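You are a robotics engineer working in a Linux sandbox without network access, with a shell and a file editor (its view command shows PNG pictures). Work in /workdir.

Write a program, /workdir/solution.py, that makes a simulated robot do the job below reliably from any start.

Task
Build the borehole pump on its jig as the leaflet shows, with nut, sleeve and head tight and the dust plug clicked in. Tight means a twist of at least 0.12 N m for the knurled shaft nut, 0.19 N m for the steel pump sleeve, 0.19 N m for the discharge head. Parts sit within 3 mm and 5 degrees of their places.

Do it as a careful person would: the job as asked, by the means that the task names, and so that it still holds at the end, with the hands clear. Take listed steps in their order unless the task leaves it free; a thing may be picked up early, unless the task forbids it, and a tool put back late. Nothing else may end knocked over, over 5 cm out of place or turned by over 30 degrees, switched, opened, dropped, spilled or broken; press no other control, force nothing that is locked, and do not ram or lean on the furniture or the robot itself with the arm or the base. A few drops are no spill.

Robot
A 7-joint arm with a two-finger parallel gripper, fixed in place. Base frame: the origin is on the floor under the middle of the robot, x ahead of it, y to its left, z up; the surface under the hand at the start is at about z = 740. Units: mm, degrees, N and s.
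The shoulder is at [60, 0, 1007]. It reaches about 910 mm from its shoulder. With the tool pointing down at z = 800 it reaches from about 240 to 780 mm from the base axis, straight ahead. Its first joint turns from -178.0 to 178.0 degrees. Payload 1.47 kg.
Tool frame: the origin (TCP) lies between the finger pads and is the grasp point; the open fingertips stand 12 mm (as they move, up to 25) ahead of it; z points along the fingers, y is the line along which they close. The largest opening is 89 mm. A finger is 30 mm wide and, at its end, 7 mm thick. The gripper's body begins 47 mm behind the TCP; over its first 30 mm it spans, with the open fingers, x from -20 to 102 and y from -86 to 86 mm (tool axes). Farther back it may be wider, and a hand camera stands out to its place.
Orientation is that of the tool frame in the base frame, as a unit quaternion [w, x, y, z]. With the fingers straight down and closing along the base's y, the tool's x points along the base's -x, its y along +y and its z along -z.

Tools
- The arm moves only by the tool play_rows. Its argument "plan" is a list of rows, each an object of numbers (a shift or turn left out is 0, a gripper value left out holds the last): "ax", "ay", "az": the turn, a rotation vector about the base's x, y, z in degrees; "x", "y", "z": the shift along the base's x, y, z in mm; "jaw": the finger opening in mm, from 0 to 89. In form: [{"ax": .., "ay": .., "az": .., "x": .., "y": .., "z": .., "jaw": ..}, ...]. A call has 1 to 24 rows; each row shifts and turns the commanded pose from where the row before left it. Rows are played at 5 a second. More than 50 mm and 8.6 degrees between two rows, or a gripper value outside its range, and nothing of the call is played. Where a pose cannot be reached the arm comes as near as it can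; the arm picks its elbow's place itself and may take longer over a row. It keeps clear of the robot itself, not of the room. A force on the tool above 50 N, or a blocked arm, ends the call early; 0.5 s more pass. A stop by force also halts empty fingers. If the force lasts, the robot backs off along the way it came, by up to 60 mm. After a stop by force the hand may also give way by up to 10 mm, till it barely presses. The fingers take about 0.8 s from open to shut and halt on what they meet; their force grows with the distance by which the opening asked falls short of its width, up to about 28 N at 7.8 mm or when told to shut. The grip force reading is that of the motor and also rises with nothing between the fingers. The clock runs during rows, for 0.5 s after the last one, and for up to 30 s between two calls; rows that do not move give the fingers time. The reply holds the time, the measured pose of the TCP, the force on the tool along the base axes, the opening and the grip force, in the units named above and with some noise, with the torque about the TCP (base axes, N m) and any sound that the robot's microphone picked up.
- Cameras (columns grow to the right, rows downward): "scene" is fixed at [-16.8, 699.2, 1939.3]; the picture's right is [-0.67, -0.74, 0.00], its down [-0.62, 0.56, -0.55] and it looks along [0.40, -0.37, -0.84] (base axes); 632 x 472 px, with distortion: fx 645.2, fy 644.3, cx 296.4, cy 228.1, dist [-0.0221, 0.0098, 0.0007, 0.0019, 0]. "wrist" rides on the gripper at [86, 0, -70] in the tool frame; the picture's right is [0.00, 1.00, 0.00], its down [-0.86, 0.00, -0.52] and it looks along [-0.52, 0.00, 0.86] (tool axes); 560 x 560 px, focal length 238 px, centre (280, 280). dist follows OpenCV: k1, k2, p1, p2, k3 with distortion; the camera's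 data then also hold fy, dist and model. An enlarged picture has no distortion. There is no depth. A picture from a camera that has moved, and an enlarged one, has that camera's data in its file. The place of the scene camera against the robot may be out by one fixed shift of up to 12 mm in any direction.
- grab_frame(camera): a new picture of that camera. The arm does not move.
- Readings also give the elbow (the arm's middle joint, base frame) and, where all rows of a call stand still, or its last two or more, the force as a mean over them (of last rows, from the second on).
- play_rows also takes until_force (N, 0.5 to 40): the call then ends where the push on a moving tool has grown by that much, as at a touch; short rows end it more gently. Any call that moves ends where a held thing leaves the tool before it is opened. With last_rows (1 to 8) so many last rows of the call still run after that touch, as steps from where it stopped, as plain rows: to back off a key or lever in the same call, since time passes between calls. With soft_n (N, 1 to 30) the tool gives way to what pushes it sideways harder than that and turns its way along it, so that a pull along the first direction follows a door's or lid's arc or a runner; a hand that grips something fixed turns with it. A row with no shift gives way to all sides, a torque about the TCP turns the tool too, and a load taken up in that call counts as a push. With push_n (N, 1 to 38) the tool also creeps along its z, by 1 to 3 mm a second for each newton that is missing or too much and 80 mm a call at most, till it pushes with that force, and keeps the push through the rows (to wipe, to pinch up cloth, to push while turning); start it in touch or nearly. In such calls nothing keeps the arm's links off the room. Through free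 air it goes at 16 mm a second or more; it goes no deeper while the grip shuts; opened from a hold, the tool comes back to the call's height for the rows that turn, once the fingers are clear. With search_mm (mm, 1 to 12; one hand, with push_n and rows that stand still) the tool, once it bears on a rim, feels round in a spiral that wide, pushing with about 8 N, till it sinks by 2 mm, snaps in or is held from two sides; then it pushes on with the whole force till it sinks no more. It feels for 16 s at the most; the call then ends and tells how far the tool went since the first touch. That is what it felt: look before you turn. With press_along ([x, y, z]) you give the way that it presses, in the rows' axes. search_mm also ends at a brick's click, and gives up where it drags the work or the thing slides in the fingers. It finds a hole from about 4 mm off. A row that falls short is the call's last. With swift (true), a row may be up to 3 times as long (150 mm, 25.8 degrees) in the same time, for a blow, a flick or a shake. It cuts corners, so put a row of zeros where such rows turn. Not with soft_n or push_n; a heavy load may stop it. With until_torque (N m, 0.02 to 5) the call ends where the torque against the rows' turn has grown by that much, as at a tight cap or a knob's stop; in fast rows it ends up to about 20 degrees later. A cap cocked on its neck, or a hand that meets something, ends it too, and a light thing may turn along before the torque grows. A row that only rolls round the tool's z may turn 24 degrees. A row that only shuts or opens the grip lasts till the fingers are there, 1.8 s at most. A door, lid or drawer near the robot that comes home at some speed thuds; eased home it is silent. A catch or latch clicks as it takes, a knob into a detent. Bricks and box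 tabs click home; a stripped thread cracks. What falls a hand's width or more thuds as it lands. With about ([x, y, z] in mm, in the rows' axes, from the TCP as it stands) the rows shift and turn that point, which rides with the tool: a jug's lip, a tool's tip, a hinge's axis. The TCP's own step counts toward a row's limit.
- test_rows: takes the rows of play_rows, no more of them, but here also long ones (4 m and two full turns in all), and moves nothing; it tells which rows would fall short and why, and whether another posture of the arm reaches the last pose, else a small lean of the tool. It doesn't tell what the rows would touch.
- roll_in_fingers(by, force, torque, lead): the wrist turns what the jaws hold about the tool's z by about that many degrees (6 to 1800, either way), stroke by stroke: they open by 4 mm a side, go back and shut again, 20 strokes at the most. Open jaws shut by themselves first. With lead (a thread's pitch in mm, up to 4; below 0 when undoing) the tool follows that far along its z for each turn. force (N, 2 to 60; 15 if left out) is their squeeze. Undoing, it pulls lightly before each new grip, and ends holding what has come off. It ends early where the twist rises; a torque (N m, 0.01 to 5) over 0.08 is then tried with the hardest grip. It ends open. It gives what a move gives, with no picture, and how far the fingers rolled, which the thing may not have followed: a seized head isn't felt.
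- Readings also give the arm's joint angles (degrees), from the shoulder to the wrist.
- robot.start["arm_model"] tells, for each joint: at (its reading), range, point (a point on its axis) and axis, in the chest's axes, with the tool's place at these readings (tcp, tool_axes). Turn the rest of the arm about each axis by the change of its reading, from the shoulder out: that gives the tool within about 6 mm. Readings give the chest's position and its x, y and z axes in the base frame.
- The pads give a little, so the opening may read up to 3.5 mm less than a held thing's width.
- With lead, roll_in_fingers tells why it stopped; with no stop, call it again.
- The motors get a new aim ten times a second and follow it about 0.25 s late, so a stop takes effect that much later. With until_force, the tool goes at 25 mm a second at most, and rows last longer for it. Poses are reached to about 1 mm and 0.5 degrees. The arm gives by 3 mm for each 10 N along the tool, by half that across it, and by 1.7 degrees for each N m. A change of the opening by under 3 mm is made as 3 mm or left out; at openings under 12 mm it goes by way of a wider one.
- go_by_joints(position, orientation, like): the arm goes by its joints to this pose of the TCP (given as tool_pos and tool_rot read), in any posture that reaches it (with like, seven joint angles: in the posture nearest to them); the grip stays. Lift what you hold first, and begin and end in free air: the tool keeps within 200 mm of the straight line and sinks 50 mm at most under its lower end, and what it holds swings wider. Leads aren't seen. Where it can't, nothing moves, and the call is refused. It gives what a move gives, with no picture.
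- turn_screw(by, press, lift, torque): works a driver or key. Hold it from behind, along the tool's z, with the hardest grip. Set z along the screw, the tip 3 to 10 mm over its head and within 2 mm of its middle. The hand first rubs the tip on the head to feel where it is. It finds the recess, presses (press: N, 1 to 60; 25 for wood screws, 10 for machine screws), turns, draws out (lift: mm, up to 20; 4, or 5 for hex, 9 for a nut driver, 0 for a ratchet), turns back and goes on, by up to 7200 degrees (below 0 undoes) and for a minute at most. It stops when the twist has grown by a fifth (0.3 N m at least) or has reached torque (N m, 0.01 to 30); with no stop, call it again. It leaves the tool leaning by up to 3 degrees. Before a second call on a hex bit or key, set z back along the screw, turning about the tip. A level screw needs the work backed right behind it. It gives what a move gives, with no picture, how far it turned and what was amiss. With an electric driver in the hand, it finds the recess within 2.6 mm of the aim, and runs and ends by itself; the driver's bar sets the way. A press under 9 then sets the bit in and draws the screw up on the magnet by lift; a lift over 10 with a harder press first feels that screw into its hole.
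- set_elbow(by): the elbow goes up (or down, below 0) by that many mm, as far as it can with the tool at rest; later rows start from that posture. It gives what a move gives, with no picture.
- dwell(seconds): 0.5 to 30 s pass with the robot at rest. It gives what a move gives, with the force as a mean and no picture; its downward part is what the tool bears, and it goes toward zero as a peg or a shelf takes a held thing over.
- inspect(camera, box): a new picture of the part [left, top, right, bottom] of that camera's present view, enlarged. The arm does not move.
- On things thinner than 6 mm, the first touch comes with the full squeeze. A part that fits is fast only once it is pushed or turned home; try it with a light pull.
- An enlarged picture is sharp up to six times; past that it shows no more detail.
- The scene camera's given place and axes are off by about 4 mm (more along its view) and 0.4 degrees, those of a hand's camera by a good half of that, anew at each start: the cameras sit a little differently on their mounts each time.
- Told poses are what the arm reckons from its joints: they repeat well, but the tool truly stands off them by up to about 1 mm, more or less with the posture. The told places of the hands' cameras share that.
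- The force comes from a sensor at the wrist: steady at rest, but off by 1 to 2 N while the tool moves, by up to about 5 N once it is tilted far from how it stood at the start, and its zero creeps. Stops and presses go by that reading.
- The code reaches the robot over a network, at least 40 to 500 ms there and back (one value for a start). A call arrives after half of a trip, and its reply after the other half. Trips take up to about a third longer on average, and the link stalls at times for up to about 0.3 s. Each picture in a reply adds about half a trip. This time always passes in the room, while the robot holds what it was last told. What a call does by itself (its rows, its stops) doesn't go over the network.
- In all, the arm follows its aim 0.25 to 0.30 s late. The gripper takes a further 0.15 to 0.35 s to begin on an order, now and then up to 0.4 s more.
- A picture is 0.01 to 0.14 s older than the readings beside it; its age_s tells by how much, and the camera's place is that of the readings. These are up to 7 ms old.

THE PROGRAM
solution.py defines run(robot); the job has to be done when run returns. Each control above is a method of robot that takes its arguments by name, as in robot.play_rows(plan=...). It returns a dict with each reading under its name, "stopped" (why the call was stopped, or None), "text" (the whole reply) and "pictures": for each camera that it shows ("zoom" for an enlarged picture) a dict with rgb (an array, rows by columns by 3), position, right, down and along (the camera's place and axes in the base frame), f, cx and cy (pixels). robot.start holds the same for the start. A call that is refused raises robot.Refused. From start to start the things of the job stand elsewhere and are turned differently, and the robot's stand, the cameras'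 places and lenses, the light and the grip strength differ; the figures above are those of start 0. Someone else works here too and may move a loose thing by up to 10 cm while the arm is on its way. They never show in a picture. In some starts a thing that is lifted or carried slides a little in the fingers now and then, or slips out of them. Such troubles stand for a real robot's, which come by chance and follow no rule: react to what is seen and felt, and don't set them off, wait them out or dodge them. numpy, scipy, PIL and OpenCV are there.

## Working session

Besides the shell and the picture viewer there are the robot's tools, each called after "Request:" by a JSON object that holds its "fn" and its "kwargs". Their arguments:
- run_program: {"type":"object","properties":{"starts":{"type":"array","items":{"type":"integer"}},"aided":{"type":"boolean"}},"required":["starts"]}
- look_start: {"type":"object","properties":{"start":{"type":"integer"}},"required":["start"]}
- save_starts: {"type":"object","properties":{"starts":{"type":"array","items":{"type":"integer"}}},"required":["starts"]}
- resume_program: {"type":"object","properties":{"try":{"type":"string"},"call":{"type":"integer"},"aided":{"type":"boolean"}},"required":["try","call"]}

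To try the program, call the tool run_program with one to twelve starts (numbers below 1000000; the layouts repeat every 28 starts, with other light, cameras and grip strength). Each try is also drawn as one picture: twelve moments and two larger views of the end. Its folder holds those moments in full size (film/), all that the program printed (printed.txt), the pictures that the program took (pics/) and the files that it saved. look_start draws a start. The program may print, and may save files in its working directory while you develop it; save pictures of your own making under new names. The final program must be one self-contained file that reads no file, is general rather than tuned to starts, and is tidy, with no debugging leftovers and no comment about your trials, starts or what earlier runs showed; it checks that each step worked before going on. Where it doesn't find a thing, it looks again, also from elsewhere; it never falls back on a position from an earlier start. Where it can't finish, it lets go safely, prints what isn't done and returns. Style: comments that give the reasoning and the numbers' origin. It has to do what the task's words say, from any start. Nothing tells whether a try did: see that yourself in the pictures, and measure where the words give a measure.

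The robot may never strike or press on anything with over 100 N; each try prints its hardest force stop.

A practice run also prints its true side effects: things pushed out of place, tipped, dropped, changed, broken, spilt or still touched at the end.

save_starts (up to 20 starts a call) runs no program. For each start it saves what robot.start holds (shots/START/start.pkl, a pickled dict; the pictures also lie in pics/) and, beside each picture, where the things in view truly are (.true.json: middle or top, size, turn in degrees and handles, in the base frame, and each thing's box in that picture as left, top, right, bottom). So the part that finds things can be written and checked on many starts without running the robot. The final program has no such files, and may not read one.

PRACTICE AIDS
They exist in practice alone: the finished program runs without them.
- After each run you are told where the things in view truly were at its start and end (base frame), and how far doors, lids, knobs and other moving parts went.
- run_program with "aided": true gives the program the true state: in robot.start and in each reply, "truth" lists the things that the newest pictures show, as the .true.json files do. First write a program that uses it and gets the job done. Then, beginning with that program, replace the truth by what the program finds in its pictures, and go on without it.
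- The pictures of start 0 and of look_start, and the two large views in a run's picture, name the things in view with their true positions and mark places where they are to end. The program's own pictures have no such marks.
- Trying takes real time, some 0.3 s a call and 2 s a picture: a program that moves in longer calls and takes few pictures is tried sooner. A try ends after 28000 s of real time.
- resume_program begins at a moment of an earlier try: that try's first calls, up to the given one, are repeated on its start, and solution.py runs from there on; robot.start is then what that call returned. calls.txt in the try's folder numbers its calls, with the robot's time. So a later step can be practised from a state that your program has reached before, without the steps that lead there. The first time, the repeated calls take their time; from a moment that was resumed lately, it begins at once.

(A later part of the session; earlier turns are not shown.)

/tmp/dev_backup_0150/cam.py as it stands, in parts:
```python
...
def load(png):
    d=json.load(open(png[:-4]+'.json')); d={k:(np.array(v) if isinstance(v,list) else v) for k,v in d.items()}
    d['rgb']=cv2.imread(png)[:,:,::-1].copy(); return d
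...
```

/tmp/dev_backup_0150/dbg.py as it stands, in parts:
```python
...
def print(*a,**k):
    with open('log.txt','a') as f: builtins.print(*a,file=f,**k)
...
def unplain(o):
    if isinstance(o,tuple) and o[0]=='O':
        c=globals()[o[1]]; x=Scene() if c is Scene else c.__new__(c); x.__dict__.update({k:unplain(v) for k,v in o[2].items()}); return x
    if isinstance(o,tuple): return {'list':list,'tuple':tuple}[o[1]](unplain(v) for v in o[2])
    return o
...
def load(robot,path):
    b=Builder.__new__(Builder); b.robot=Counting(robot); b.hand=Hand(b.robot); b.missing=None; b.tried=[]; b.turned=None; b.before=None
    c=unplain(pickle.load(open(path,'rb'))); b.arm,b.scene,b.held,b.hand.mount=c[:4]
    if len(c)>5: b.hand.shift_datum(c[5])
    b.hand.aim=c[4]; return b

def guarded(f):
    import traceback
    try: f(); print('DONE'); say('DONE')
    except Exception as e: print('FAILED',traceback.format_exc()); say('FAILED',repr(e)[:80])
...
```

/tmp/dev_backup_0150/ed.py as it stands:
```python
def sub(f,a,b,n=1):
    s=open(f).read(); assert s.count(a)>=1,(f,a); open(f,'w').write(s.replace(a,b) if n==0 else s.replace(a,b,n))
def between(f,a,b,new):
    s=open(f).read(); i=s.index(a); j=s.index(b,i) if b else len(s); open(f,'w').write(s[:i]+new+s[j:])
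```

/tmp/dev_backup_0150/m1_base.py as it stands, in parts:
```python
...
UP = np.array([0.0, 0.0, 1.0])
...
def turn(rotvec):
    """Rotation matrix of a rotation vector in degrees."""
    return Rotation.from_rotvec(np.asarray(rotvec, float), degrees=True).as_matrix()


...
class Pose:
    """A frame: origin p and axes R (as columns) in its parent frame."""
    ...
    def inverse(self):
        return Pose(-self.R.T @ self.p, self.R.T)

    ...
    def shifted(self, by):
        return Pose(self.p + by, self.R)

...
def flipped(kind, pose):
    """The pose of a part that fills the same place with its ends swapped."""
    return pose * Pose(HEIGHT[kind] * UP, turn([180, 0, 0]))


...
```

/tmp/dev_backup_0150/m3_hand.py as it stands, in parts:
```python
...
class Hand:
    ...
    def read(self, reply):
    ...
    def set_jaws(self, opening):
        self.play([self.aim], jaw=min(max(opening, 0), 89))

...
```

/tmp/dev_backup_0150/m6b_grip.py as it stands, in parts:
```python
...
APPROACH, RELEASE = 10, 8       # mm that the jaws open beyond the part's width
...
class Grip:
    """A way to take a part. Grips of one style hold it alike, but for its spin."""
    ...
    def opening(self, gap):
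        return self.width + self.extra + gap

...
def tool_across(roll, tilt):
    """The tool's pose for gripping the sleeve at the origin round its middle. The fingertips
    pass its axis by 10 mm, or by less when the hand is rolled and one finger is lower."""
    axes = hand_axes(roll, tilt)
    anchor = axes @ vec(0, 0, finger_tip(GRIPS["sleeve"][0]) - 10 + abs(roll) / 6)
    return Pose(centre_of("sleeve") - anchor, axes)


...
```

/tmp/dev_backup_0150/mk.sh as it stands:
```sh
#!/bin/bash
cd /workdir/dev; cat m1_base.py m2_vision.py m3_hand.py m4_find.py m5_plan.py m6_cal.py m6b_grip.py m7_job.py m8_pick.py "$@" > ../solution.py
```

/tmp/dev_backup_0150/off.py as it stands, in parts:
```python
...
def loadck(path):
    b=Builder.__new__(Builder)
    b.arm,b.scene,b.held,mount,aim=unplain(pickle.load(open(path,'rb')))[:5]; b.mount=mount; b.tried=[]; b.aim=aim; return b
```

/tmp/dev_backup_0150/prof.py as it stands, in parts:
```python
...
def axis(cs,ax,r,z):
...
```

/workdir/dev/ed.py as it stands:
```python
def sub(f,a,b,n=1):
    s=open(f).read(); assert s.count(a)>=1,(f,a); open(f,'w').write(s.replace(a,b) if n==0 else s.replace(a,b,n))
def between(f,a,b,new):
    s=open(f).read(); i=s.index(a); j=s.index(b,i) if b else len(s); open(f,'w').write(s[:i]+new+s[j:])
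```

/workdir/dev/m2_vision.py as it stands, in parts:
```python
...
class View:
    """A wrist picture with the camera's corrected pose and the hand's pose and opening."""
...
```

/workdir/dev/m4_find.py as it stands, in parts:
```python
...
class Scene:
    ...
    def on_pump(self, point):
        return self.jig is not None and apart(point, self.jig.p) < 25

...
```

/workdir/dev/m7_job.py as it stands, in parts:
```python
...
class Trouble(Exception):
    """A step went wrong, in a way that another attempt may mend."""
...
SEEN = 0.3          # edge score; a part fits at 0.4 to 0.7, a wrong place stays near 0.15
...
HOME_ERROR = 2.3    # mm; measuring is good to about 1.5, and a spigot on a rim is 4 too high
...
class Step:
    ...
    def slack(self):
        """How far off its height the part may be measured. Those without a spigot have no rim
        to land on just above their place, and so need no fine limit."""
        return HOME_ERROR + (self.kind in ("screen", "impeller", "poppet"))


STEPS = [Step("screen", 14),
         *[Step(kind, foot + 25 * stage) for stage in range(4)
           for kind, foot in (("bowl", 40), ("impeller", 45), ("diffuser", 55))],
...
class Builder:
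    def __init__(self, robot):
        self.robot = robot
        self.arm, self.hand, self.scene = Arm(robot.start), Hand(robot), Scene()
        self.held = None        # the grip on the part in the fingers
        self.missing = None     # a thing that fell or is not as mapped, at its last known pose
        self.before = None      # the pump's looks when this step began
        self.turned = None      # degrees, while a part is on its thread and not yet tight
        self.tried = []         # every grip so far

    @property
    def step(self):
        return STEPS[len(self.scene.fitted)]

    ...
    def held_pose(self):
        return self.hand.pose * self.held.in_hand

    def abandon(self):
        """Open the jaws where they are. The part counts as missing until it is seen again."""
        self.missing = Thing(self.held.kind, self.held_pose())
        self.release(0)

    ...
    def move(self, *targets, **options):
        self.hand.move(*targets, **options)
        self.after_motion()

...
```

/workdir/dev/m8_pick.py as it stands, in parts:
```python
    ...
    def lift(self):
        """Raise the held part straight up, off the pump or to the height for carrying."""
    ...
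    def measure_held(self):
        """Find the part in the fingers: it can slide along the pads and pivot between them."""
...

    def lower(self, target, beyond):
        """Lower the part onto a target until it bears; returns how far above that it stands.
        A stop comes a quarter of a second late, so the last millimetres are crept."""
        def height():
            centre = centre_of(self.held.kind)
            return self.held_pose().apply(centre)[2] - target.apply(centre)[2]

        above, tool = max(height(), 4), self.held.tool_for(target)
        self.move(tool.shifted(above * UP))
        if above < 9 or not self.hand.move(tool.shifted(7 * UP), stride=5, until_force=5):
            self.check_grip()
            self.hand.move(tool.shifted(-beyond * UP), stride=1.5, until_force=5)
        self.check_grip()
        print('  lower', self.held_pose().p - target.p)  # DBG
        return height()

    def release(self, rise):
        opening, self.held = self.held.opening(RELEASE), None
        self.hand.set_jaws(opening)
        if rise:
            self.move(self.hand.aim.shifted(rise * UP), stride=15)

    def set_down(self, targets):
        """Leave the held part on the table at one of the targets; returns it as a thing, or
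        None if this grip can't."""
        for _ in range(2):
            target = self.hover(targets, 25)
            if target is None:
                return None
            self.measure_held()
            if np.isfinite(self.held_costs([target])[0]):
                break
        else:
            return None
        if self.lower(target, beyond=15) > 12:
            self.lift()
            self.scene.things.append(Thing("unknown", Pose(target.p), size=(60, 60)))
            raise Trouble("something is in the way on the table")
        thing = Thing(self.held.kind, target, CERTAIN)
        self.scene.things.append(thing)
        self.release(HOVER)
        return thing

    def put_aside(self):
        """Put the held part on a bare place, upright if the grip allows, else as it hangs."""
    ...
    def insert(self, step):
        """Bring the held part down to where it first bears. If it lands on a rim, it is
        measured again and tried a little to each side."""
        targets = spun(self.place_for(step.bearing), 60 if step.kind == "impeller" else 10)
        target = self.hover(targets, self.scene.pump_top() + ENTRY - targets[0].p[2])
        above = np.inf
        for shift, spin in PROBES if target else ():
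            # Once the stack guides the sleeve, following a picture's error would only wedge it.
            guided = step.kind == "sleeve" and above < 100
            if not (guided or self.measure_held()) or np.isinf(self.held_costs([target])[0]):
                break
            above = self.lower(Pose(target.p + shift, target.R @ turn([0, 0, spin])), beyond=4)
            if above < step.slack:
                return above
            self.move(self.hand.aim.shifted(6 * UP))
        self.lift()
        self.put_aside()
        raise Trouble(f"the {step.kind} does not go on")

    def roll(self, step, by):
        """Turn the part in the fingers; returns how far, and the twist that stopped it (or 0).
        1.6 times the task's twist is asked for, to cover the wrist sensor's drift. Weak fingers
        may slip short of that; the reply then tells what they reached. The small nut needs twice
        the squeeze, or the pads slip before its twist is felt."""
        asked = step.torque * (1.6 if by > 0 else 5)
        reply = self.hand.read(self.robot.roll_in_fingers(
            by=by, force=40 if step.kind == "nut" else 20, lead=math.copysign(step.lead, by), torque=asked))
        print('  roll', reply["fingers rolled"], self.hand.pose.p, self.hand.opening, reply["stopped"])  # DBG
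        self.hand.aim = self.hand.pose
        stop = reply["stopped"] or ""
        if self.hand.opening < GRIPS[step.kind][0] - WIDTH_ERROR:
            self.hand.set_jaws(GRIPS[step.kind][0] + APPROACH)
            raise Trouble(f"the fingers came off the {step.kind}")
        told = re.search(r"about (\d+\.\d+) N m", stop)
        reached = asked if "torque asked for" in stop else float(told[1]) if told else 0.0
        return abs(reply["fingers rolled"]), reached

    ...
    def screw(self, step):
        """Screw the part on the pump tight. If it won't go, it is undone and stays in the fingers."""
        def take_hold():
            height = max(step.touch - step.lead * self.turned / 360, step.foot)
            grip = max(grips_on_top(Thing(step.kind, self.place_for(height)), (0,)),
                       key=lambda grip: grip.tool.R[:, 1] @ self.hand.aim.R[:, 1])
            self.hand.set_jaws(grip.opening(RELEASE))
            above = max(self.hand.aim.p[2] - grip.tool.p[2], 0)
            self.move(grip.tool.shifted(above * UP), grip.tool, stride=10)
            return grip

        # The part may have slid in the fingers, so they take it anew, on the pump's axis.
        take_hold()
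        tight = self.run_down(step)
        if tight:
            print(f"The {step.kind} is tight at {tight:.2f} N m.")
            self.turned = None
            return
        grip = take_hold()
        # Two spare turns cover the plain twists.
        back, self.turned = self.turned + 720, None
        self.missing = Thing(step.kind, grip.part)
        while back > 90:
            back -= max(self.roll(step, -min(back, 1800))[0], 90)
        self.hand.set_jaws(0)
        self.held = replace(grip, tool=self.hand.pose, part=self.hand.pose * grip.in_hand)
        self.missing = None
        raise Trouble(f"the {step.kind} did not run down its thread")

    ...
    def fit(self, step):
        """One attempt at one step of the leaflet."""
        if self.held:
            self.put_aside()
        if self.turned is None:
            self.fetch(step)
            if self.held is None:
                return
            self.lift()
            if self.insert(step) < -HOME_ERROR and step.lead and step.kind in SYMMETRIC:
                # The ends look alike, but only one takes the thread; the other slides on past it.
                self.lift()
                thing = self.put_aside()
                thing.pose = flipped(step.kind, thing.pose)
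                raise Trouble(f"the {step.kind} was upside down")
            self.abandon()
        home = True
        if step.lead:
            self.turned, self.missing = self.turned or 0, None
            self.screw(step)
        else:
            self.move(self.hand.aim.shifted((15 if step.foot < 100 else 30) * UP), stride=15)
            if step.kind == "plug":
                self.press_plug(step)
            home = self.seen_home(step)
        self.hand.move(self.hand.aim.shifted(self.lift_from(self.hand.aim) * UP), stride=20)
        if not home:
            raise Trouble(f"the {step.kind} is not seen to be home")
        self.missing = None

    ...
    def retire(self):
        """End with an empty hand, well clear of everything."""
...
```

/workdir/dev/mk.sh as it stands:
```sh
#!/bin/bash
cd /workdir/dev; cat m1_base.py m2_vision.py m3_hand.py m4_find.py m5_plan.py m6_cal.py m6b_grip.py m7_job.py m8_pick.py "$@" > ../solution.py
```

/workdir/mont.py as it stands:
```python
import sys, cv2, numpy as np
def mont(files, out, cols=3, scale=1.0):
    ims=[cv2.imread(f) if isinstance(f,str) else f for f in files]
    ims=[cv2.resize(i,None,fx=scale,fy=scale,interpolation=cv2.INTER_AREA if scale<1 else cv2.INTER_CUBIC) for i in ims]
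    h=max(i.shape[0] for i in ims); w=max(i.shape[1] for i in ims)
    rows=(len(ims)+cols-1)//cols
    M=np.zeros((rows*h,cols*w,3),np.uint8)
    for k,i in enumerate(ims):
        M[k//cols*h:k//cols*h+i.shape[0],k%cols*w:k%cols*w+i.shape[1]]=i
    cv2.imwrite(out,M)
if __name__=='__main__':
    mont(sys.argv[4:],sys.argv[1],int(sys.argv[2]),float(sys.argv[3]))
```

Request:
{"fn": "run_program", "kwargs": {"starts": [124,118]}}

```text
start 124: the program ran to its end; ended at 1435 s after 635 calls; force stops 0; side effects: none; picture: runs/061_start124/film.png
truly, at the start (base frame, mm): suction screen middle [615.0, -461.0, 749.0], turned -47.0 degrees; stage bowl middle [556.0, 73.0, 749.0], turned 93.0 degrees; stage impeller middle [758.0, -102.0, 752.0], turned -152.0 degrees; stage diffuser middle [515.0, -55.0, 747.0], turned -67.0 degrees; stage bowl middle [595.0, 213.0, 749.0], turned -149.0 degrees; stage impeller middle [711.0, 93.0, 752.0], turned 49.0 degrees; stage diffuser middle [299.0, 117.0, 747.0], turned 66.0 degrees; stage bowl middle [560.0, 302.0, 749.0], turned -180.0 degrees; stage impeller middle [632.0, 122.0, 752.0], turned -136.0 degrees; stage diffuser middle [686.0, 301.0, 747.0], turned -161.0 degrees; stage bowl middle [382.0, 4.0, 749.0], turned 83.0 degrees; stage impeller middle [539.0, 425.0, 752.0], turned 121.0 degrees; stage diffuser middle [724.0, 402.0, 747.0], turned 52.0 degrees; valve seat middle [526.0, -319.0, 755.0], turned 159.0 degrees; valve poppet middle [349.0, -160.0, 752.0], turned -108.0 degrees; knurled shaft nut middle [387.0, -363.0, 746.0], turned -4.0 degrees
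truly, at the end (base frame, mm): suction screen middle [595.0, -50.0, 763.0], turned -37.0 degrees; stage bowl middle [595.0, -50.0, 789.0], turned 55.0 degrees; stage diffuser middle [595.0, -50.0, 802.0], turned -8.0 degrees; stage bowl middle [595.0, -50.0, 839.0], turned 180.0 degrees; stage diffuser middle [595.0, -50.0, 827.0], turned 29.0 degrees; stage bowl middle [595.0, -50.0, 864.0], turned 139.0 degrees; stage diffuser middle [594.0, -50.0, 852.0], turned 163.0 degrees; stage bowl middle [595.0, -50.0, 814.0], turned 62.0 degrees; stage diffuser middle [594.0, -50.0, 877.0], turned 10.0 degrees; valve seat middle [595.0, -50.0, 894.0], turned -176.0 degrees; valve poppet middle [595.0, -51.0, 913.0], turned -91.0 degrees; steel pump sleeve middle [670.0, 78.0, 770.0], turned -171.0 degrees; discharge head middle [511.0, -449.0, 759.0], turned 108.0 degrees; red dust plug middle [783.0, -292.0, 748.0], turned -177.0 degrees; leaflet middle [908.0, 122.0, 873.0], turned -90.0 degrees
FAILED Trouble('something is in the way on the table')

start 118: the program ran to its end; ended at 1532 s after 748 calls; force stops 0; side effects: none; picture: runs/061_start118/film.png
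truly, at the start (base frame, mm): suction screen middle [695.0, -489.0, 749.0], turned 139.0 degrees; stage bowl middle [618.0, 192.0, 749.0], turned 86.0 degrees; stage impeller middle [358.0, -72.0, 752.0], turned -170.0 degrees; stage diffuser middle [390.0, 68.0, 747.0], turned 49.0 degrees; stage bowl middle [516.0, 269.0, 749.0], turned 153.0 degrees; stage impeller middle [360.0, 270.0, 752.0], turned 161.0 degrees; stage diffuser middle [492.0, 80.0, 747.0], turned -124.0 degrees; stage bowl middle [528.0, 366.0, 749.0], turned -25.0 degrees; stage impeller middle [679.0, -46.0, 752.0], turned 148.0 degrees; stage diffuser middle [737.0, 229.0, 747.0], turned -33.0 degrees; stage bowl middle [519.0, 454.0, 749.0], turned -76.0 degrees; stage impeller middle [600.0, 278.0, 752.0], turned -76.0 degrees; stage diffuser middle [689.0, 324.0, 747.0], turned 157.0 degrees; valve seat middle [446.0, -330.0, 755.0], turned 114.0 degrees; valve poppet middle [421.0, -107.0, 752.0], turned -19.0 degrees; knurled shaft nut middle [686.0, -179.0, 746.0], turned -90.0 degrees
truly, at the end (base frame, mm): suction screen middle [594.0, -50.0, 763.0], turned 116.0 degrees; steel pump sleeve middle [595.0, -50.0, 839.0], turned 50.0 degrees; discharge head middle [595.0, -50.0, 922.0], turned 96.0 degrees; red dust plug middle [595.0, -50.0, 943.0], turned -21.0 degrees; leaflet middle [931.0, 64.0, 873.0], turned -100.0 degrees
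DONE
```

```bash
cd /workdir/runs; awk '/^CK 16/{p=1} p' 061_start124/log.txt | grep -vE "carry|^  File|^    " | cut -c1-170 | head -120
```

```text
CK 16 call 484 t 1126.1
  pick sleeve [ 722.57 -316.66  770.  ] 90 (0, 60) [134.   0.  30.]
  #69 sleeve sight 0.59 [-0.19  1.47  0.  ]
  #70 sleeve sight 0.58 [-0.47  0.06  0.07]
  #71 sleeve held 0.57 0.57 [ -8.38 -13.35   0.88] [-14.85   8.83  -0.09]
  lower [0.48 0.05 0.1 ]
  pick sleeve [ 612.42 -281.47  740.  ] 0 (0,) [-3.  0.  0.]
  #72 sleeve sight 0.54 [2.06 0.59 0.  ]
  #73 sleeve sight 0.56 [0.11 0.02 0.  ]
  #74 sleeve held 0.6 0.61 [-0.14  0.27  0.44] [-0.11  0.32  0.  ]
  lower [ 0.16 -0.66 -4.26]
  #75 sleeve held 0.56 0.56 [ 1.54  0.78 -0.06] [ 0.37 -0.74 -0.01]
  lower [ 1.14 -0.21  0.27]
TROUBLE 534 the sleeve was upside down
Trying again, because the sleeve was upside down.
  pick sleeve [582.81 200.69 874.  ] 180 (0, 60) [-82.   0. -60.]
  #76 sleeve sight 0.7 [-0.51 -0.77  0.  ]
  #77 sleeve sight 0.58 [ 0.04 -0.17  0.  ]
  #78 sleeve held 0.38 0.38 [  3.25  -3.15 -51.44] [-29.69 -17.08  -0.03]
TROUBLE 548 the sleeve can't be put down with this grip
Trying again, because the sleeve can't be put down with this grip.
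  #79 sleeve held 0.36 0.36 [-1.28  1.28  1.07] [0.6  0.39 0.01]
  lower [ 0.23 -0.78 27.46]
TROUBLE 555 something is in the way on the table
Trying again, because something is in the way on the table.
  #80 sleeve held 0.34 0.34 [-0.51 -0.    0.1 ] [0.66 0.33 0.01]
  lower [ 0.14  0.15 28.37]
TROUBLE 562 something is in the way on the table
Trying again, because something is in the way on the table.
  #81 sleeve held 0.36 0.36 [ 0.12  0.42 -0.28] [ 0.17 -0.11  0.  ]
  lower [ 0.69 -0.   27.15]
TROUBLE 569 something is in the way on the table
Trying again, because something is in the way on the table.
  #82 sleeve held 0.38 0.38 [ 0.18  0.33 -0.03] [ 0.08 -0.06  0.  ]
  lower [-0.51 -0.31 26.75]
TROUBLE 576 something is in the way on the table
Trying again, because something is in the way on the table.
  #83 sleeve held 0.35 0.35 [-0.31  0.11 -0.11] [-0.1   0.05  0.01]
  lower [ 0.45 -0.06 26.46]
TROUBLE 583 something is in the way on the table
Trying again, because something is in the way on the table.
  #84 sleeve held 0.4 0.41 [-0.08  1.68  0.36] [0.23 0.32 0.  ]
  lower [ 0.09  0.23 29.34]
TROUBLE 591 something is in the way on the table
Trying again, because something is in the way on the table.
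  #85 sleeve held 0.4 0.4 [ 0.25 -0.06 -0.25] [0.08 0.16 0.01]
  lower [ 0.08  0.89 28.64]
TROUBLE 598 something is in the way on the table
Trying again, because something is in the way on the table.
  #86 sleeve held 0.41 0.41 [-0.36 -0.14 -0.01] [-0.02  0.01 -0.  ]
  lower [ 0.51  0.32 27.96]
TROUBLE 605 something is in the way on the table
Trying again, because something is in the way on the table.
  #87 sleeve held 0.36 0.36 [-0.03  0.14  0.13] [-0.01 -0.02 -0.  ]
  lower [-0.17 -0.63 27.77]
TROUBLE 612 something is in the way on the table
Trying again, because something is in the way on the table.
  #88 sleeve held 0.37 0.37 [-0.75 -0.23 -0.13] [-0.12  0.02 -0.  ]
  lower [ 0.57  0.03 27.35]
TROUBLE 619 something is in the way on the table
FAILED Traceback (most recent call last):
<run_path>.Trouble: something is in the way on the table

Giving up, because something is in the way on the table. Not fitted: sleeve, head, plug.
  #89 sleeve held 0.34 0.34 [ 0.17 -0.06  0.3 ] [-0.03  0.05 -0.  ]
  lower [ 0.15  0.21 27.05]
  !! 1429.0 thud None [670.2  108.2  856.93] 68.2
```

```bash
cd /workdir/runs/061_start124; python3 /workdir/mont.py /tmp/m.png 3 0.62 d071.jpg d076.jpg d077.jpg d078.jpg d079.jpg d084.jpg; ls film; grep -h " sleeve held" ../05[1-8]_*/log.txt ../061_*118/log.txt | awk '{printf "%s ", $4}' | tr ' ' '\n' | sort -n | uniq -c | awk '{printf "%s:%s ", $2, $1}'
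```

```text
00_0s.png
01_37s.png
02_89s.png
03_128s.png
04_214s.png
05_303s.png
06_471s.png
07_647s.png
08_857s.png
09_1022s.png
10_1264s.png
11_1435s.png
0.46:1 0.48:1 0.5:1 0.51:8 0.52:2 0.53:4 0.54:2 0.55:3 0.56:6 0.57:7 0.58:11 0.59:12 0.6:5 0.61:1 0.62:2 0.63:4 0.64:1 0.65:1 0.66:2 0.67:1 0.68:2 0.7:3 0.71:3 0.72:1 0.73:1 
```

View /tmp/m.png

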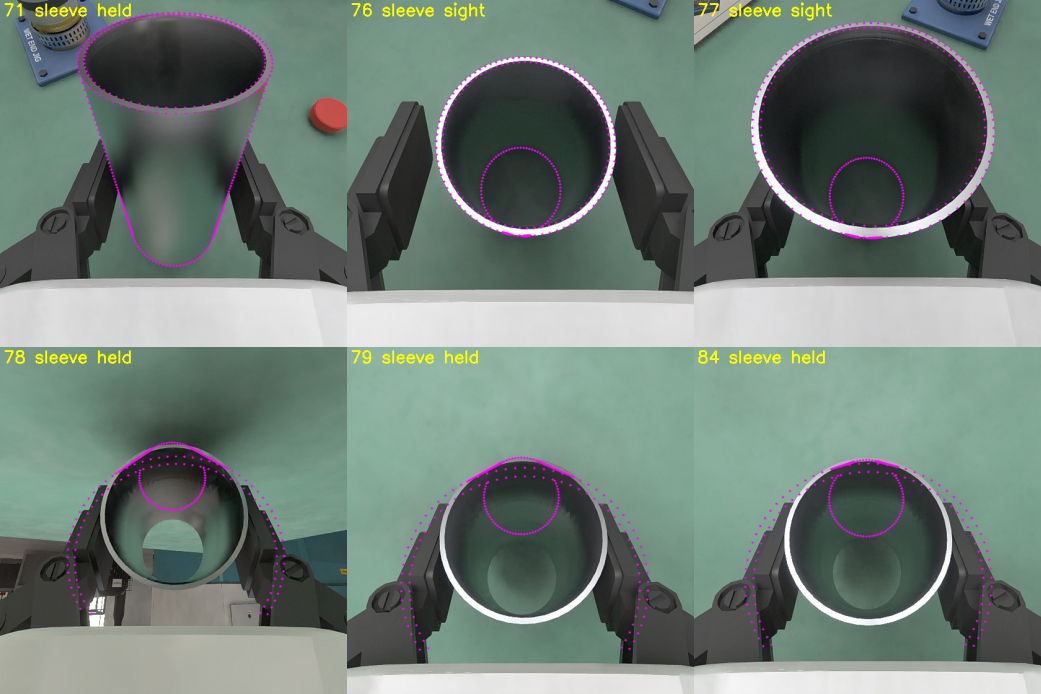

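```bash
cd /workdir/runs/060_start124/pics; python3 /workdir/mont.py /tmp/m.png 6 0.36 529_zoom.png 534_zoom.png 543_zoom.png 547_zoom.png 550_zoom.png 554_zoom.png 580_zoom.png 582_zoom.png 585_zoom.png 587_zoom.png 590_zoom.png 593_zoom.png 597_zoom.png 603_zoom.png 624_zoom.png 633_zoom.png 637_zoom.png 640_zoom.png 647_zoom.png 651_zoom.png 655_zoom.png 659_zoom.png 662_zoom.png 665_zoom.png 669_zoom.png 677_zoom.png 679_zoom.png 682_zoom.png 684_zoom.png 687_zoom.png; awk '$1>=485 && $1<=606 {printf "%s:%s ", $1, substr($4,1,4)}' ../calls.txt; echo; awk '/^CK 16/{p=1} p' ../../061_start118/log.txt | grep -vE "carry|^  File|^    " | cut -c1-130 | head -34
```

```text
485:play 486:play 487:insp 488:play 489:play 490:insp 491:play 492:play 493:play 494:insp 495:play 496:play 497:play 498:play 499:dwel 500:play 501:play 502:play 503:roll 504:roll 505:roll 506:play 507:play 508:roll 509:play 510:play 511:dwel 512:play 513:play 514:play 515:go_b 516:insp 517:go_b 518:insp 519:play 520:go_b 521:insp 522:go_b 523:insp 524:go_b 525:go_b 526:insp 527:go_b 528:play 529:insp 530:play 531:play 532:play 533:insp 534:play 535:play 536:play 537:play 538:play 539:insp 540:play 541:play 542:play 543:play 544:play 545:play 546:play 547:roll 548:roll 549:roll 550:play 551:play 552:roll 553:play 554:play 555:play 556:play 557:insp 558:play 559:play 560:play 561:dwel 562:play 563:play 564:play 565:go_b 566:insp 567:go_b 568:play 569:play 570:insp 571:play 572:play 573:insp 574:play 575:play 576:dwel 577:play 578:play 579:go_b 580:insp 581:play 582:go_b 583:play 584:insp 585:play 586:go_b 587:play 588:insp 589:play 590:go_b 591:play 592:insp 593:play 594:go_b 595:insp 596:go_b 597:play 598:insp 599:play 600:play 601:insp 602:play 603:play 604:play 605:dwel 606:play 
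CK 16 call 570 t 1094.7
  pick sleeve [ 717.15 -303.97  770.  ] 90 (10, 60) [-130.   10.   30.]
  #84 sleeve sight 0.49 [-2.04 -0.59  0.  ]
  #85 sleeve sight 0.48 [ 0.03 -0.29  0.  ]
  #86 sleeve held 0.7 0.7 [-0.99 -0.72 -1.92] [0.02 0.47 0.03]
  lower [-0.1  -0.02 -0.43]
  pick sleeve [ 565.73 -303.87  740.  ] 0 (0,) [1. 0. 0.]
  #87 sleeve sight 0.5 [ 1.56 -0.41  0.  ]
  #88 sleeve sight 0.51 [0.27 0.23 0.  ]
  #89 sleeve held 0.58 0.58 [-0.66  0.01  1.36] [-0.08  0.28  0.  ]
  lower [-0.2   0.5  46.46]
  lower [ 0.35  0.65 46.97]
  lower [-0.18  0.98 52.36]
  lower [ 0.81 -0.67 46.76]
  lower [-0.08 -0.88 29.16]
  lower [ 0.13  0.62 31.56]
  lower [-0.73  1.69 38.16]
  lower [-0.69  1.94 32.06]
  #90 sleeve held 0.53 0.53 [-0.07 -0.29 -4.47] [ 0.28 -0.19 -0.  ]
  lower [ 0.31 -0.06  0.39]
TROUBLE 647 the sleeve does not go on
Trying again, because the sleeve does not go on.
  pick sleeve [442.77 146.93 740.  ] 0 (0,) [-1.  0.  0.]
  #91 sleeve sight 0.47 [-0.2  -0.47  0.  ]
  #92 sleeve sight 0.5 [0.29 0.07 0.  ]
  #93 sleeve held 0.55 0.55 [-0.56 -0.52  0.36] [ 0.02  0.28 -0.  ]
  lower [ 0.44  0.6  44.36]
  lower [ 0.29 -0.16  0.46]
  !! 1273.6 None the twist at the wrist rose to the torque asked for [594.   -48.7  904.49] 74.5
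  roll 7.0 [594.   -48.7  904.49] 74.5 the twist at the wrist rose to the torque asked for
  !! 1354.6 None the twist at the wrist rose to the torque asked for [595.2  -49.7  899.89] 75.3
  roll 999.0 [595.2  -49.7  899.89] 75.3 the twist at the wrist rose to the torque asked for
  !! 1366.9 None the twist at the wrist rose to the torque asked for [595.3  -49.3  900.09] 74.5
  roll 1.0 [595.3  -49.3  900.09] 74.5 the twist at the wrist rose to the torque asked for
```

View /tmp/m.png

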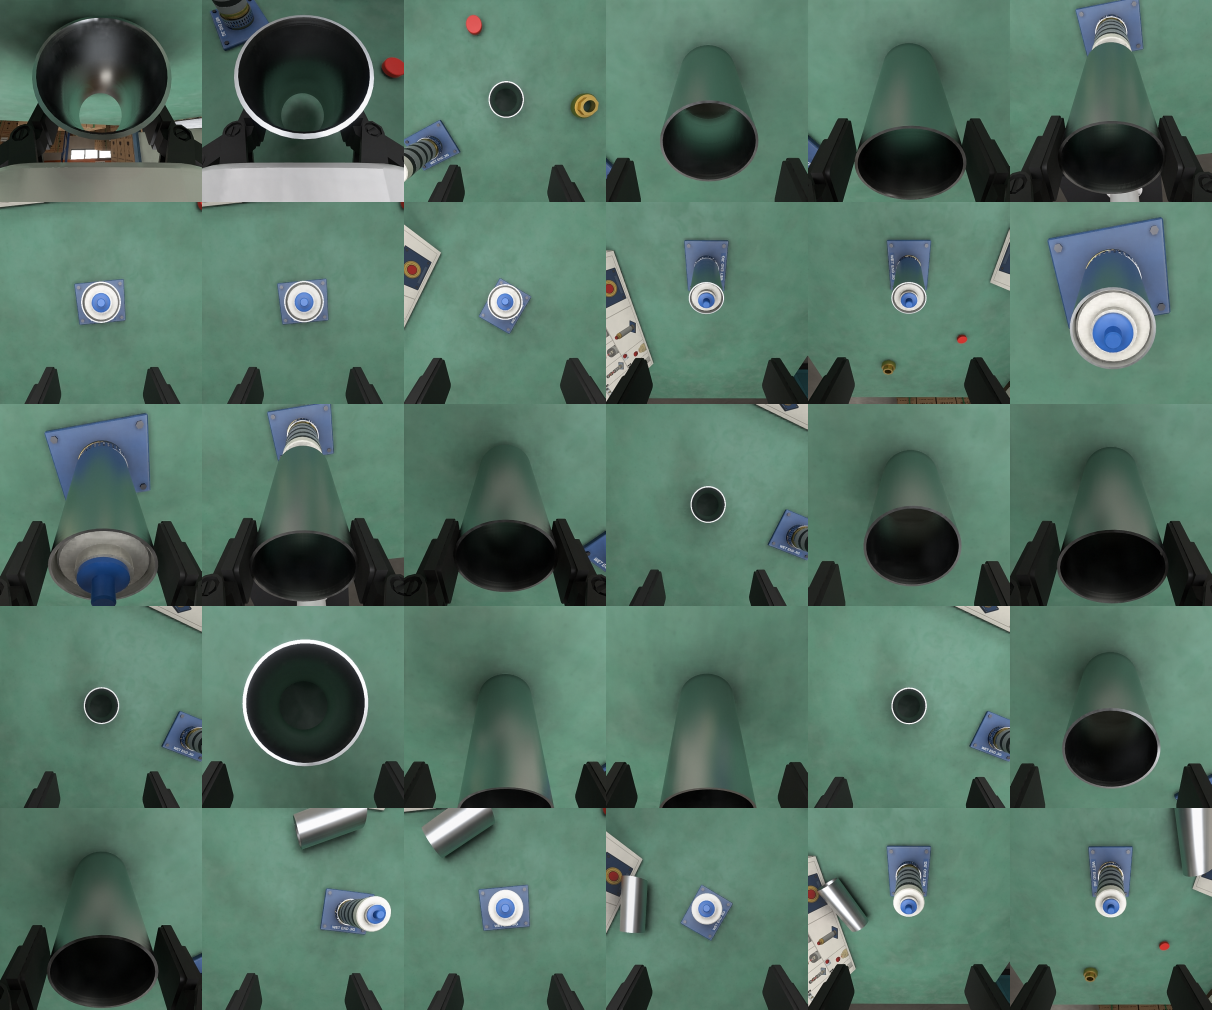

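```bash
cd /workdir/runs; grep -h " held " 05[0-8]_*/log.txt 061_*118/log.txt | awk '{print $2, $4}' | python3 -c "
import sys,collections,numpy as np
d=collections.defaultdict(list)
for l in sys.stdin:
    k,s=l.split(); d[k].append(float(s))
for k,v in d.items(): print(k,len(v),np.sort(v)[:5],np.percentile(v,[10,50,90]).round(2))
"; cat ../dev/off.py | head -30; ls 061_start124/pics | tail -32 | tr '\n' ' '; grep -n "def measure_held" -A28 ../dev/m8_pick.py | head -5
```

```text
import os,glob,json
src=''.join(open('/workdir/dev/'+f).read() for f in open('/workdir/dev/mk.sh').read().split('cat ')[1].split(' "$@"')[0].split())
exec(src+"\nprint=lambda *a,**k:None\n"*("cov" in __import__("sys").argv[0])+open('/workdir/dev/dbg.py').read().replace("def print(","def _print("))
def loadck(path):
    b=Builder.__new__(Builder)
    b.arm,b.scene,b.held,mount,aim=unplain(pickle.load(open(path,'rb')))[:5]; b.mount=mount; b.tried=[]; b.aim=aim; return b
599_zoom.json 599_zoom.png 603_zoom.json 603_zoom.png 606_zoom.json 606_zoom.png 611_zoom.json 611_zoom.png 614_zoom.json 614_zoom.png 621_zoom.json 621_zoom.png 628_zoom.json 628_zoom.png 635_zoom.json 635_zoom.png 643_zoom.json 643_zoom.png 651_zoom.json 651_zoom.png 658_zoom.json 658_zoom.png 665_zoom.json 665_zoom.png 672_zoom.json 672_zoom.png 680_zoom.json 680_zoom.png 687_zoom.json 687_zoom.png 696_zoom.json 696_zoom.png 130:    def measure_held(self):
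131-        """Find the part in the fingers: it can slide along the pads and pivot between them."""
132-        kind, tool, pose = self.held.kind, self.hand.pose, self.held_pose()
133-        view = self.close_up(kind, pose)
134-        x, y, z = tool.R.TTraceback (most recent call last):
  File "<string>", line 5, in <module>
    k,s=l.split(); d[k].append(float(s))
                               ~~~~~^^^
ValueError: could not convert string to float: 'stopped'
```

```bash
cd /workdir/runs; grep -hE "^  #[0-9]+ [a-z]+ held " 05[0-8]_*/log.txt 061_*118/log.txt | awk '{print $2, $4}' | python3 -c "
import sys,collections,numpy as np
d=collections.defaultdict(list)
for l in sys.stdin:
    k,s=l.split(); d[k].append(float(s))
for k,v in d.items(): print(k,len(v),np.sort(v)[:5],np.percentile(v,[10,50,90]).round(2))
"; awk '$1>=534 && $1<=550 {printf "%s:%s ", $1, substr($4,1,4)}' 061_start124/calls.txt; echo; cat 061_start124/pics/611_zoom.json | tr -d ' \n' | cut -c1-400
```

```text
screen 21 [0.45 0.54 0.64 0.65 0.65] [0.64 0.66 0.68]
bowl 142 [0.49 0.5  0.5  0.51 0.51] [0.52 0.55 0.58]
impeller 99 [0.5  0.51 0.52 0.52 0.54] [0.54 0.58 0.6 ]
diffuser 174 [0.34 0.43 0.44 0.44 0.44] [0.45 0.53 0.64]
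nut 19 [0.6  0.61 0.61 0.61 0.62] [0.61 0.63 0.64]
seat 18 [0.46 0.52 0.54 0.54 0.55] [0.53 0.56 0.58]
poppet 19 [0.41 0.43 0.46 0.49 0.49] [0.45 0.51 0.54]
sleeve 85 [0.46 0.48 0.5  0.51 0.51] [0.51 0.58 0.68]
head 16 [0.48 0.49 0.5  0.5  0.51] [0.5  0.52 0.54]
plug 22 [0.39 0.48 0.57 0.57 0.57] [0.57 0.6  0.64]
534:play 535:play 536:go_b 537:insp 538:go_b 539:play 540:play 541:insp 542:play 543:play 544:insp 545:play 546:play 547:play 548:insp 549:play 550:play 
{"position":[640.9,102.1,823.9],"right":[-0.8666,-0.4989,0.0022],"down":[-0.2405,0.4216,0.8743],"along":[-0.4371,0.7573,-0.4853],"f":375.1,"cx":276.9,"cy":180.9,"age_s":0.027}
```

```bash
cd /workdir/dev; cat > /tmp/e.py <<'EOF'
import sys; sys.path.insert(0,'/workdir/dev')
from ed import *
between('m8_pick.py','''        # Small slides are always looked for; a wide''','''                far, far_score =''','''        # Small sags are always looked for; a wide pivot only if nothing fits well. The sleeve can
        # also run far along its axis and still be held, and its long sides flatter a wrong fit.
        small, wide, good = [(sag, 0) for sag in (-3, 0, 3, 6, 9)], [(0, 0), (6, 0)], SEEN + 0.1
        if kind == "sleeve":
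            wide, good = [(0, run) for run in range(-56, 57, 8)], SEEN + 0.2
        for slides, most, enough in ((small, 12, 1), (wide, 90, good)):
            if score < enough:
                moved = [Pose(pads - sag * UP, turn(pitch * y)) * pose.shifted(run * pose.axis - pads)
                         for sag, run in slides for pitch in range(-most, most + 1, 6)]
''')
EOF
python3 /tmp/e.py; cat > /tmp/t.py <<'EOF'
import sys,time; sys.path.insert(0,'/workdir/dev')
exec(open('/workdir/dev/off.py').read())
from PIL import Image
import types
os.makedirs('/tmp/o',exist_ok=True); os.chdir('/tmp/o')
def test(run,names,inhand,opening=58):
    ck=unplain(pickle.load(open(f'/workdir/runs/{run}/ck_16.pkl','rb')))
    b=loadck(f'/workdir/runs/{run}/ck_16.pkl')
    for n in names:
        pic=json.load(open(f'/workdir/runs/{run}/pics/{n}_zoom.json')); pic['rgb']=np.array(Image.open(f'/workdir/runs/{run}/pics/{n}_zoom.png').convert('RGB'))
        v=View(pic,ck[5],b.mount,opening)
        b.hand=types.SimpleNamespace(pose=v.tool); b.close_up=lambda k,p:v
        b.held=Grip('sleeve',(0,),v.tool*inhand,v.tool,60)
        t=time.time(); b.measure_held(); print('   time',round(time.time()-t,1))
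if __name__=='__main__':
    ih=tool_across(0,60).inverse()
    test('061_start124',[611,614,621,651,687],ih)
EOF
python3 /tmp/t.py; cd /tmp/o; python3 /workdir/mont.py /tmp/m.png 5 0.42 d001.jpg d002.jpg d003.jpg d004.jpg d005.jpg
```

```text
  #1 sleeve held 0.64 0.64 [-20.52  35.87  -0.84] [-0.38 -0.22 -0.03]
   time 3.3
  #2 sleeve held 0.64 0.64 [-10.81  19.19 -34.97] [-0.9  -0.48 -0.05]
   time 3.4
  #3 sleeve held 0.64 0.64 [ -8.04  21.61 -34.3 ] [0.4  0.18 0.04]
   time 3.3
  #4 sleeve held 0.57 0.57 [-15.25  18.34 -32.85] [ 0.46  0.4  -0.02]
   time 3.2
  #5 sleeve held 0.67 0.67 [ -4.03  21.69 -33.4 ] [0.06 0.23 0.13]
   time 3.4
```

View /tmp/m.png

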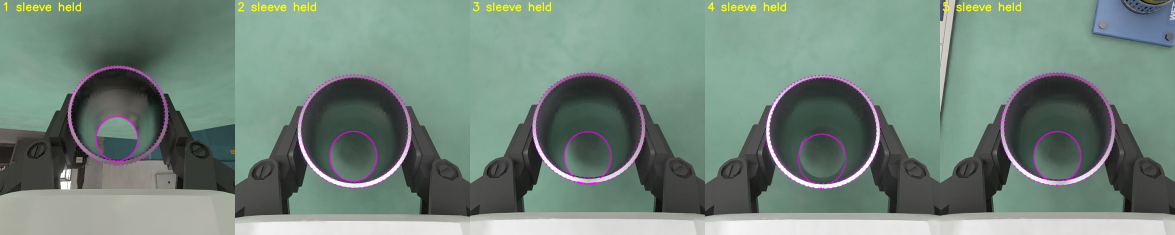

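```bash
cd /workdir/dev; cat > /tmp/e.py <<'EOF'
import sys; sys.path.insert(0,'/workdir/dev')
from ed import *
# a repeated early touch
sub('m7_job.py','''        self.tried = []         # every grip so far
''','''        self.balked = False     # whether the held part has borne too high over the table
        self.tried = []         # every grip so far
''')
sub('m8_pick.py','''        if self.lower(target, beyond=15) > 12:
            self.lift()
''','''        if self.lower(target) > 12:
            if self.balked:
                # Twice, on two bare places, is no obstacle: the part hangs lower than it seems to.
                self.abandon()
                raise Trouble(f"the {self.missing.kind} had shifted in the fingers")
            self.balked = True
            self.lift()
'''.replace('self.lower(target)','self.lower(target, beyond=15)'))
sub('m8_pick.py','''        opening, self.held = self.held.opening(RELEASE), None
''','''        opening, self.held, self.balked = self.held.opening(RELEASE), None, False
''')
# firmer lowering of the guided sleeve
sub('m8_pick.py','''    def lower(self, target, beyond):
''','''    def lower(self, target, beyond, push=5):
''')
sub('m8_pick.py','''self.hand.move(tool.shifted(7 * UP), stride=5, until_force=5):''','''self.hand.move(tool.shifted(7 * UP), stride=5, until_force=push):''')
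sub('m8_pick.py','''            # Once the stack guides the sleeve, following a picture's error would only wedge it.
''','''            # Once the stack guides the sleeve, following a picture's error would only wedge it.
            # It rubs there with some 5 N, so it takes a firmer push.
''')
sub('m8_pick.py','''            above = self.lower(Pose(target.p + shift, target.R @ turn([0, 0, spin])), beyond=4)
''','''            above = self.lower(Pose(target.p + shift, target.R @ turn([0, 0, spin])), beyond=4,
                               push=12 if guided else 5)
''')
between('m7_job.py','''        """How far off its height the part may be measured.''','''STEPS = [''','''        """How far off its height the part may be measured. Those without a spigot have no rim
        to land on just above their place, and so need no fine limit. The sleeve may have slid in
        the fingers on its long way down, and sinks onto its thread once it is let go."""
        return HOME_ERROR + {"screen": 1, "impeller": 1, "poppet": 1, "sleeve": 10}.get(self.kind, 0)


''')
# flip after a free spin
sub('m8_pick.py','''                # The ends look alike, but only one takes the thread; the other slides on past it.
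                self.lift()
                thing = self.put_aside()
                thing.pose = flipped(step.kind, thing.pose)
                raise Trouble(f"the {step.kind} was upside down")
''','''                self.reverse(step)
''')
sub('m8_pick.py','''    def roll(self, step, by):''','''    def reverse(self, step):
        """Take off a part whose ends look alike, and note that it has to be turned over: only one
        end takes the thread, and the other slides on past it."""
        self.lift()
        thing = self.put_aside()
        thing.pose = flipped(step.kind, thing.pose)
        raise Trouble(f"the {step.kind} was upside down")

    def roll(self, step, by):''')
sub('m8_pick.py','''        # Two spare turns cover the plain twists.
''','''        spun_freely = self.turned == 0 and not self.caught
        # Two spare turns cover the plain twists.
''') if False else None
EOF
python3 /tmp/e.py; grep -n "def run_down" -A52 m8_pick.py
```

```text
455:    def run_down(self, step):
456-        """Turn a part on; returns the twist at which it is tight, or 0.
457-
458-        A part that rattles on the start of its thread also stops the turning. So stops in the
459-        thread's first half are helped on with a plain twist, and six in one place mean that it
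460-        is cocked. Later ones are confirmed: by one without headway, or by two more. A part that
461-        spins on for half as many turns again has not caught."""
462-        early = late = tight = 0
463-        while self.turned < 1.5 * step.thread + 360 and early < 6 and late < 3:
464-            rolled, reached = self.roll(step, min(1.5 * step.thread + 450 - self.turned, 1800))
465-            stopped = reached > 1.15 * step.torque
466-            self.turned += rolled if stopped else max(rolled, 90)
467-            if self.turned > step.thread / 2:
468-                late += stopped * (1 + (rolled < 30))
469-                tight = reached if stopped else tight
470-            elif stopped:
471-                early = 1 + early * (rolled < 30)
472-                self.twist(step)
473-        if not late and early < 6:
474-            self.turned = 0
475-        return tight
476-
477-    def screw(self, step):
478-        """Screw the part on the pump tight. If it won't go, it is undone and stays in the fingers."""
479-        def take_hold():
480-            height = max(step.touch - step.lead * self.turned / 360, step.foot)
481-            grip = max(grips_on_top(Thing(step.kind, self.place_for(height)), (0,)),
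482-                       key=lambda grip: grip.tool.R[:, 1] @ self.hand.aim.R[:, 1])
483-            self.hand.set_jaws(grip.opening(RELEASE))
484-            above = max(self.hand.aim.p[2] - grip.tool.p[2], 0)
485-            self.move(grip.tool.shifted(above * UP), grip.tool, stride=10)
486-            return grip
487-
488-        # The part may have slid in the fingers, so they take it anew, on the pump's axis.
489-        take_hold()
490-        tight = self.run_down(step)
491-        if tight:
492-            print(f"The {step.kind} is tight at {tight:.2f} N m.")
493-            self.turned = None
494-            return
495-        grip = take_hold()
496-        # Two spare turns cover the plain twists.
497-        back, self.turned = self.turned + 720, None
498-        self.missing = Thing(step.kind, grip.part)
499-        while back > 90:
500-            back -= max(self.roll(step, -min(back, 1800))[0], 90)
501-        self.hand.set_jaws(0)
502-        self.held = replace(grip, tool=self.hand.pose, part=self.hand.pose * grip.in_hand)
503-        self.missing = None
504-        raise Trouble(f"the {step.kind} did not run down its thread")
505-
506-    def press_plug(self, step):
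507-        """Push the plug home with the closed fingertips, no harder than it takes to snap."""
```

```bash
cd /workdir/dev; cat > /tmp/e.py <<'EOF'
import sys; sys.path.insert(0,'/workdir/dev')
from ed import *
sub('m8_pick.py','''        grip = take_hold()
        # Two spare turns cover the plain twists.
''','''        grip, caught = take_hold(), self.turned > 0
        # Two spare turns cover the plain twists.
''')
sub('m8_pick.py','''        self.missing = None
        raise Trouble(f"the {step.kind} did not run down its thread")
''','''        self.missing = None
        if step.kind == "sleeve" and not caught:
            # Its wrong end goes only 5 mm lower than the right one; a slide in the fingers hides that.
            self.reverse(step)
        raise Trouble(f"the {step.kind} did not run down its thread")
''')
sub('m8_pick.py','''        spins on for half as many turns again has not caught."""''','''        spins on for half as many turns again has not caught, and counts as not turned at all."""''')
sub('dbg.py',"b.turned=None;","b.turned=None; b.balked=False;")
EOF
python3 /tmp/e.py; cat acc.py; cat pr.py | head -30; grep -n "def set_down" -A32 m8_pick.py | tail -20
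```

```text
class Clumsy(Builder):
    """dev only: drops every part once"""
    def fetch(self, step):
        if step.kind in self.flip:
            self.flip.remove(step.kind); k=step.kind
            th=self.locate(k,lambda t:apart(t.middle,self.scene.jig.p))
            at=lambda l,g:(lambda st:[resting(k,st,h,l).shifted(g*UP) for h in range(0,360,15)])
            for g in (0,4,8,14):
                if self.transfer(th,[Grip(k,(62,),P,P*tool_on_top(k,0,62),GRIPS[k][0]) for P in spun(Pose(th.pose.p))],at(90,g),self.let_topple): break
            th=self.locate(k,lambda t:0)
            print('ACCIDENT',k,'side',round(th.lean))
            if 80<th.lean<100 and k not in ('screen',):
                self.transfer(th,grips_on_rim(th,160,8),at(160,8),self.let_topple)
                th=self.locate(k,lambda t:0)
            print('ACCIDENT',k,'flipped',round(th.lean))
            if k=='nut' and th.lean>170: th.pose=flipped(k,th.pose)
        return super().fetch(step)
    def insert(self, step):
        n=len(self.scene.fitted)
        if n not in self.done and self.rng.random()<self.rate:
            self.done.add(n)
            mode=self.rng.choice(self.modes)
            targets = spun(self.place_for(step.bearing), 60 if step.kind == "impeller" else 10)
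            cost = with_twist(*self.place_costs(self.held, targets), self.hand.pose)
            goal=self.held.tool_for(targets[cost.argmin()].shifted((self.scene.pump_top()+ENTRY-targets[0].p[2])*UP))
            tools=low_route(self.arm,self.scene,self.hand.aim,goal,self.hand.opening,self.load_points()) or []
            if mode in ('tumble','plate') and step.kind!='sleeve':
                st=self.stations()[0] if mode=='tumble' else self.scene.jig.p+self.rng.uniform(62,85)*level(self.rng.uniform(90,270))
                lean=self.rng.choice([90,105,115,120])
                P=[self.held.tool_for(Pose(st+(RADIUS[step.kind]+25)*UP,turn([0,0,h])@turn([0,lean,0])@turn([0,0,s]))) for h in range(0,360,30) for s in range(0,360,30)]
                c=rate(self.arm,P,self.held.width,blocks_of(self.scene),0)
                if not np.isfinite(c).any():
                    P=[p.shifted(25*UP) for p in P]; c=rate(self.arm,P,self.held.width,blocks_of(self.scene),0)
                if np.isfinite(c).any(): self.travel(P[c.argmin()])
            elif tools:
                k={'any':self.rng.integers(1,len(tools)+1),'late':max(1,len(tools)-self.rng.integers(0,7))}.get(mode,1)
                self.move(*tools[:k])
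            print('ACCIDENT',n,step.kind,mode,'call',self.robot.n,self.held_pose().p-self.scene.jig.p,round(lean_of(self.held_pose().axis)))
            self.missing=Thing(self.held.kind,self.held_pose())
            self.release(0); raise Trouble('accident')
        return super().insert(step)
    def locate(self,kind,worth):
        return super().locate(kind,lambda t:worth(t)-20*(t.score==CERTAIN))
def clumsy(b,modes,rate=1,seed=0):
    b.__class__=Clumsy; b.done=set(); b.flip=set(); b.modes=modes; b.rate=rate
    b.rng=np.random.default_rng(int(abs(b.robot.start['tool_pos'][0])*10)+seed); return b
def run(robot):
    b=clumsy(Builder(Counting(robot)),['plate','tumble','any'],0.5,seed=1)
    guarded(b.build); b.retire()
199-            if self.balked:
200-                # Twice, on two bare places, is no obstacle: the part hangs lower than it seems to.
201-                self.abandon()
202-                raise Trouble(f"the {self.missing.kind} had shifted in the fingers")
203-            self.balked = True
204-            self.lift()
205-            self.scene.things.append(Thing("unknown", Pose(target.p), size=(60, 60)))
206-            raise Trouble("something is in the way on the table")
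207-        thing = Thing(self.held.kind, target, CERTAIN)
208-        self.scene.things.append(thing)
209-        self.release(HOVER)
210-        return thing
211-
212-    def put_aside(self):
213-        """Put the held part on a bare place, upright if the grip allows, else as it hangs."""
214-        kind, axes = self.held.kind, self.held_pose().R
215-        for upright, station in itertools.product((True, False), self.stations()):
216-            if upright:
217-                thing = self.set_down(spun(Pose(station)))
218-            else:
```

```bash
cd /workdir/dev; cat > pr.py <<'EOF'

class Slider(Builder):
    def lift(self):
        super().lift()
        if self.held and self.held.kind=='sleeve' and len(self.held.style)==2 and abs(self.held_pose().axis[2])>0.9 and self.slides:
            self.slides-=1
            print('ACCIDENT long slide')
            if BLIND: self.blind=True
            # stage the slide: set the sleeve down, and take it 40 mm higher without telling
            a=self.hand.aim
            self.hand.move(a.shifted(-44*UP),stride=5); self.hand.set_jaws(70); self.hand.move(a.shifted(-4*UP)); self.hand.set_jaws(0); self.hand.move(a)
    def measure_held(self):
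        if self.blind: return False
        ok=super().measure_held()
        if self.held.kind=='sleeve' and len(self.held.style)==1 and self.scene.on_pump(self.held_pose().p) and not BLIND:
            print('ACCIDENT small slide')
            self.held=replace(self.held,part=self.held.part.shifted(4.5*UP))
        return ok
    def release(self,rise):
        self.blind=False; super().release(rise)
BLIND=False
def run(robot):
    b=load(robot,'/workdir/runs/061_start124/ck_16.pkl'); b.__class__=Slider; b.slides=1; b.blind=False
    guarded(b.assemble); b.retire()
EOF
./mk.sh dbg.py pr.py; grep -n "CK 1[56]" ../runs/061_start124/log.txt
```

```text
129:CK 15 call 434 t 1029.5
147:CK 16 call 484 t 1126.1
```

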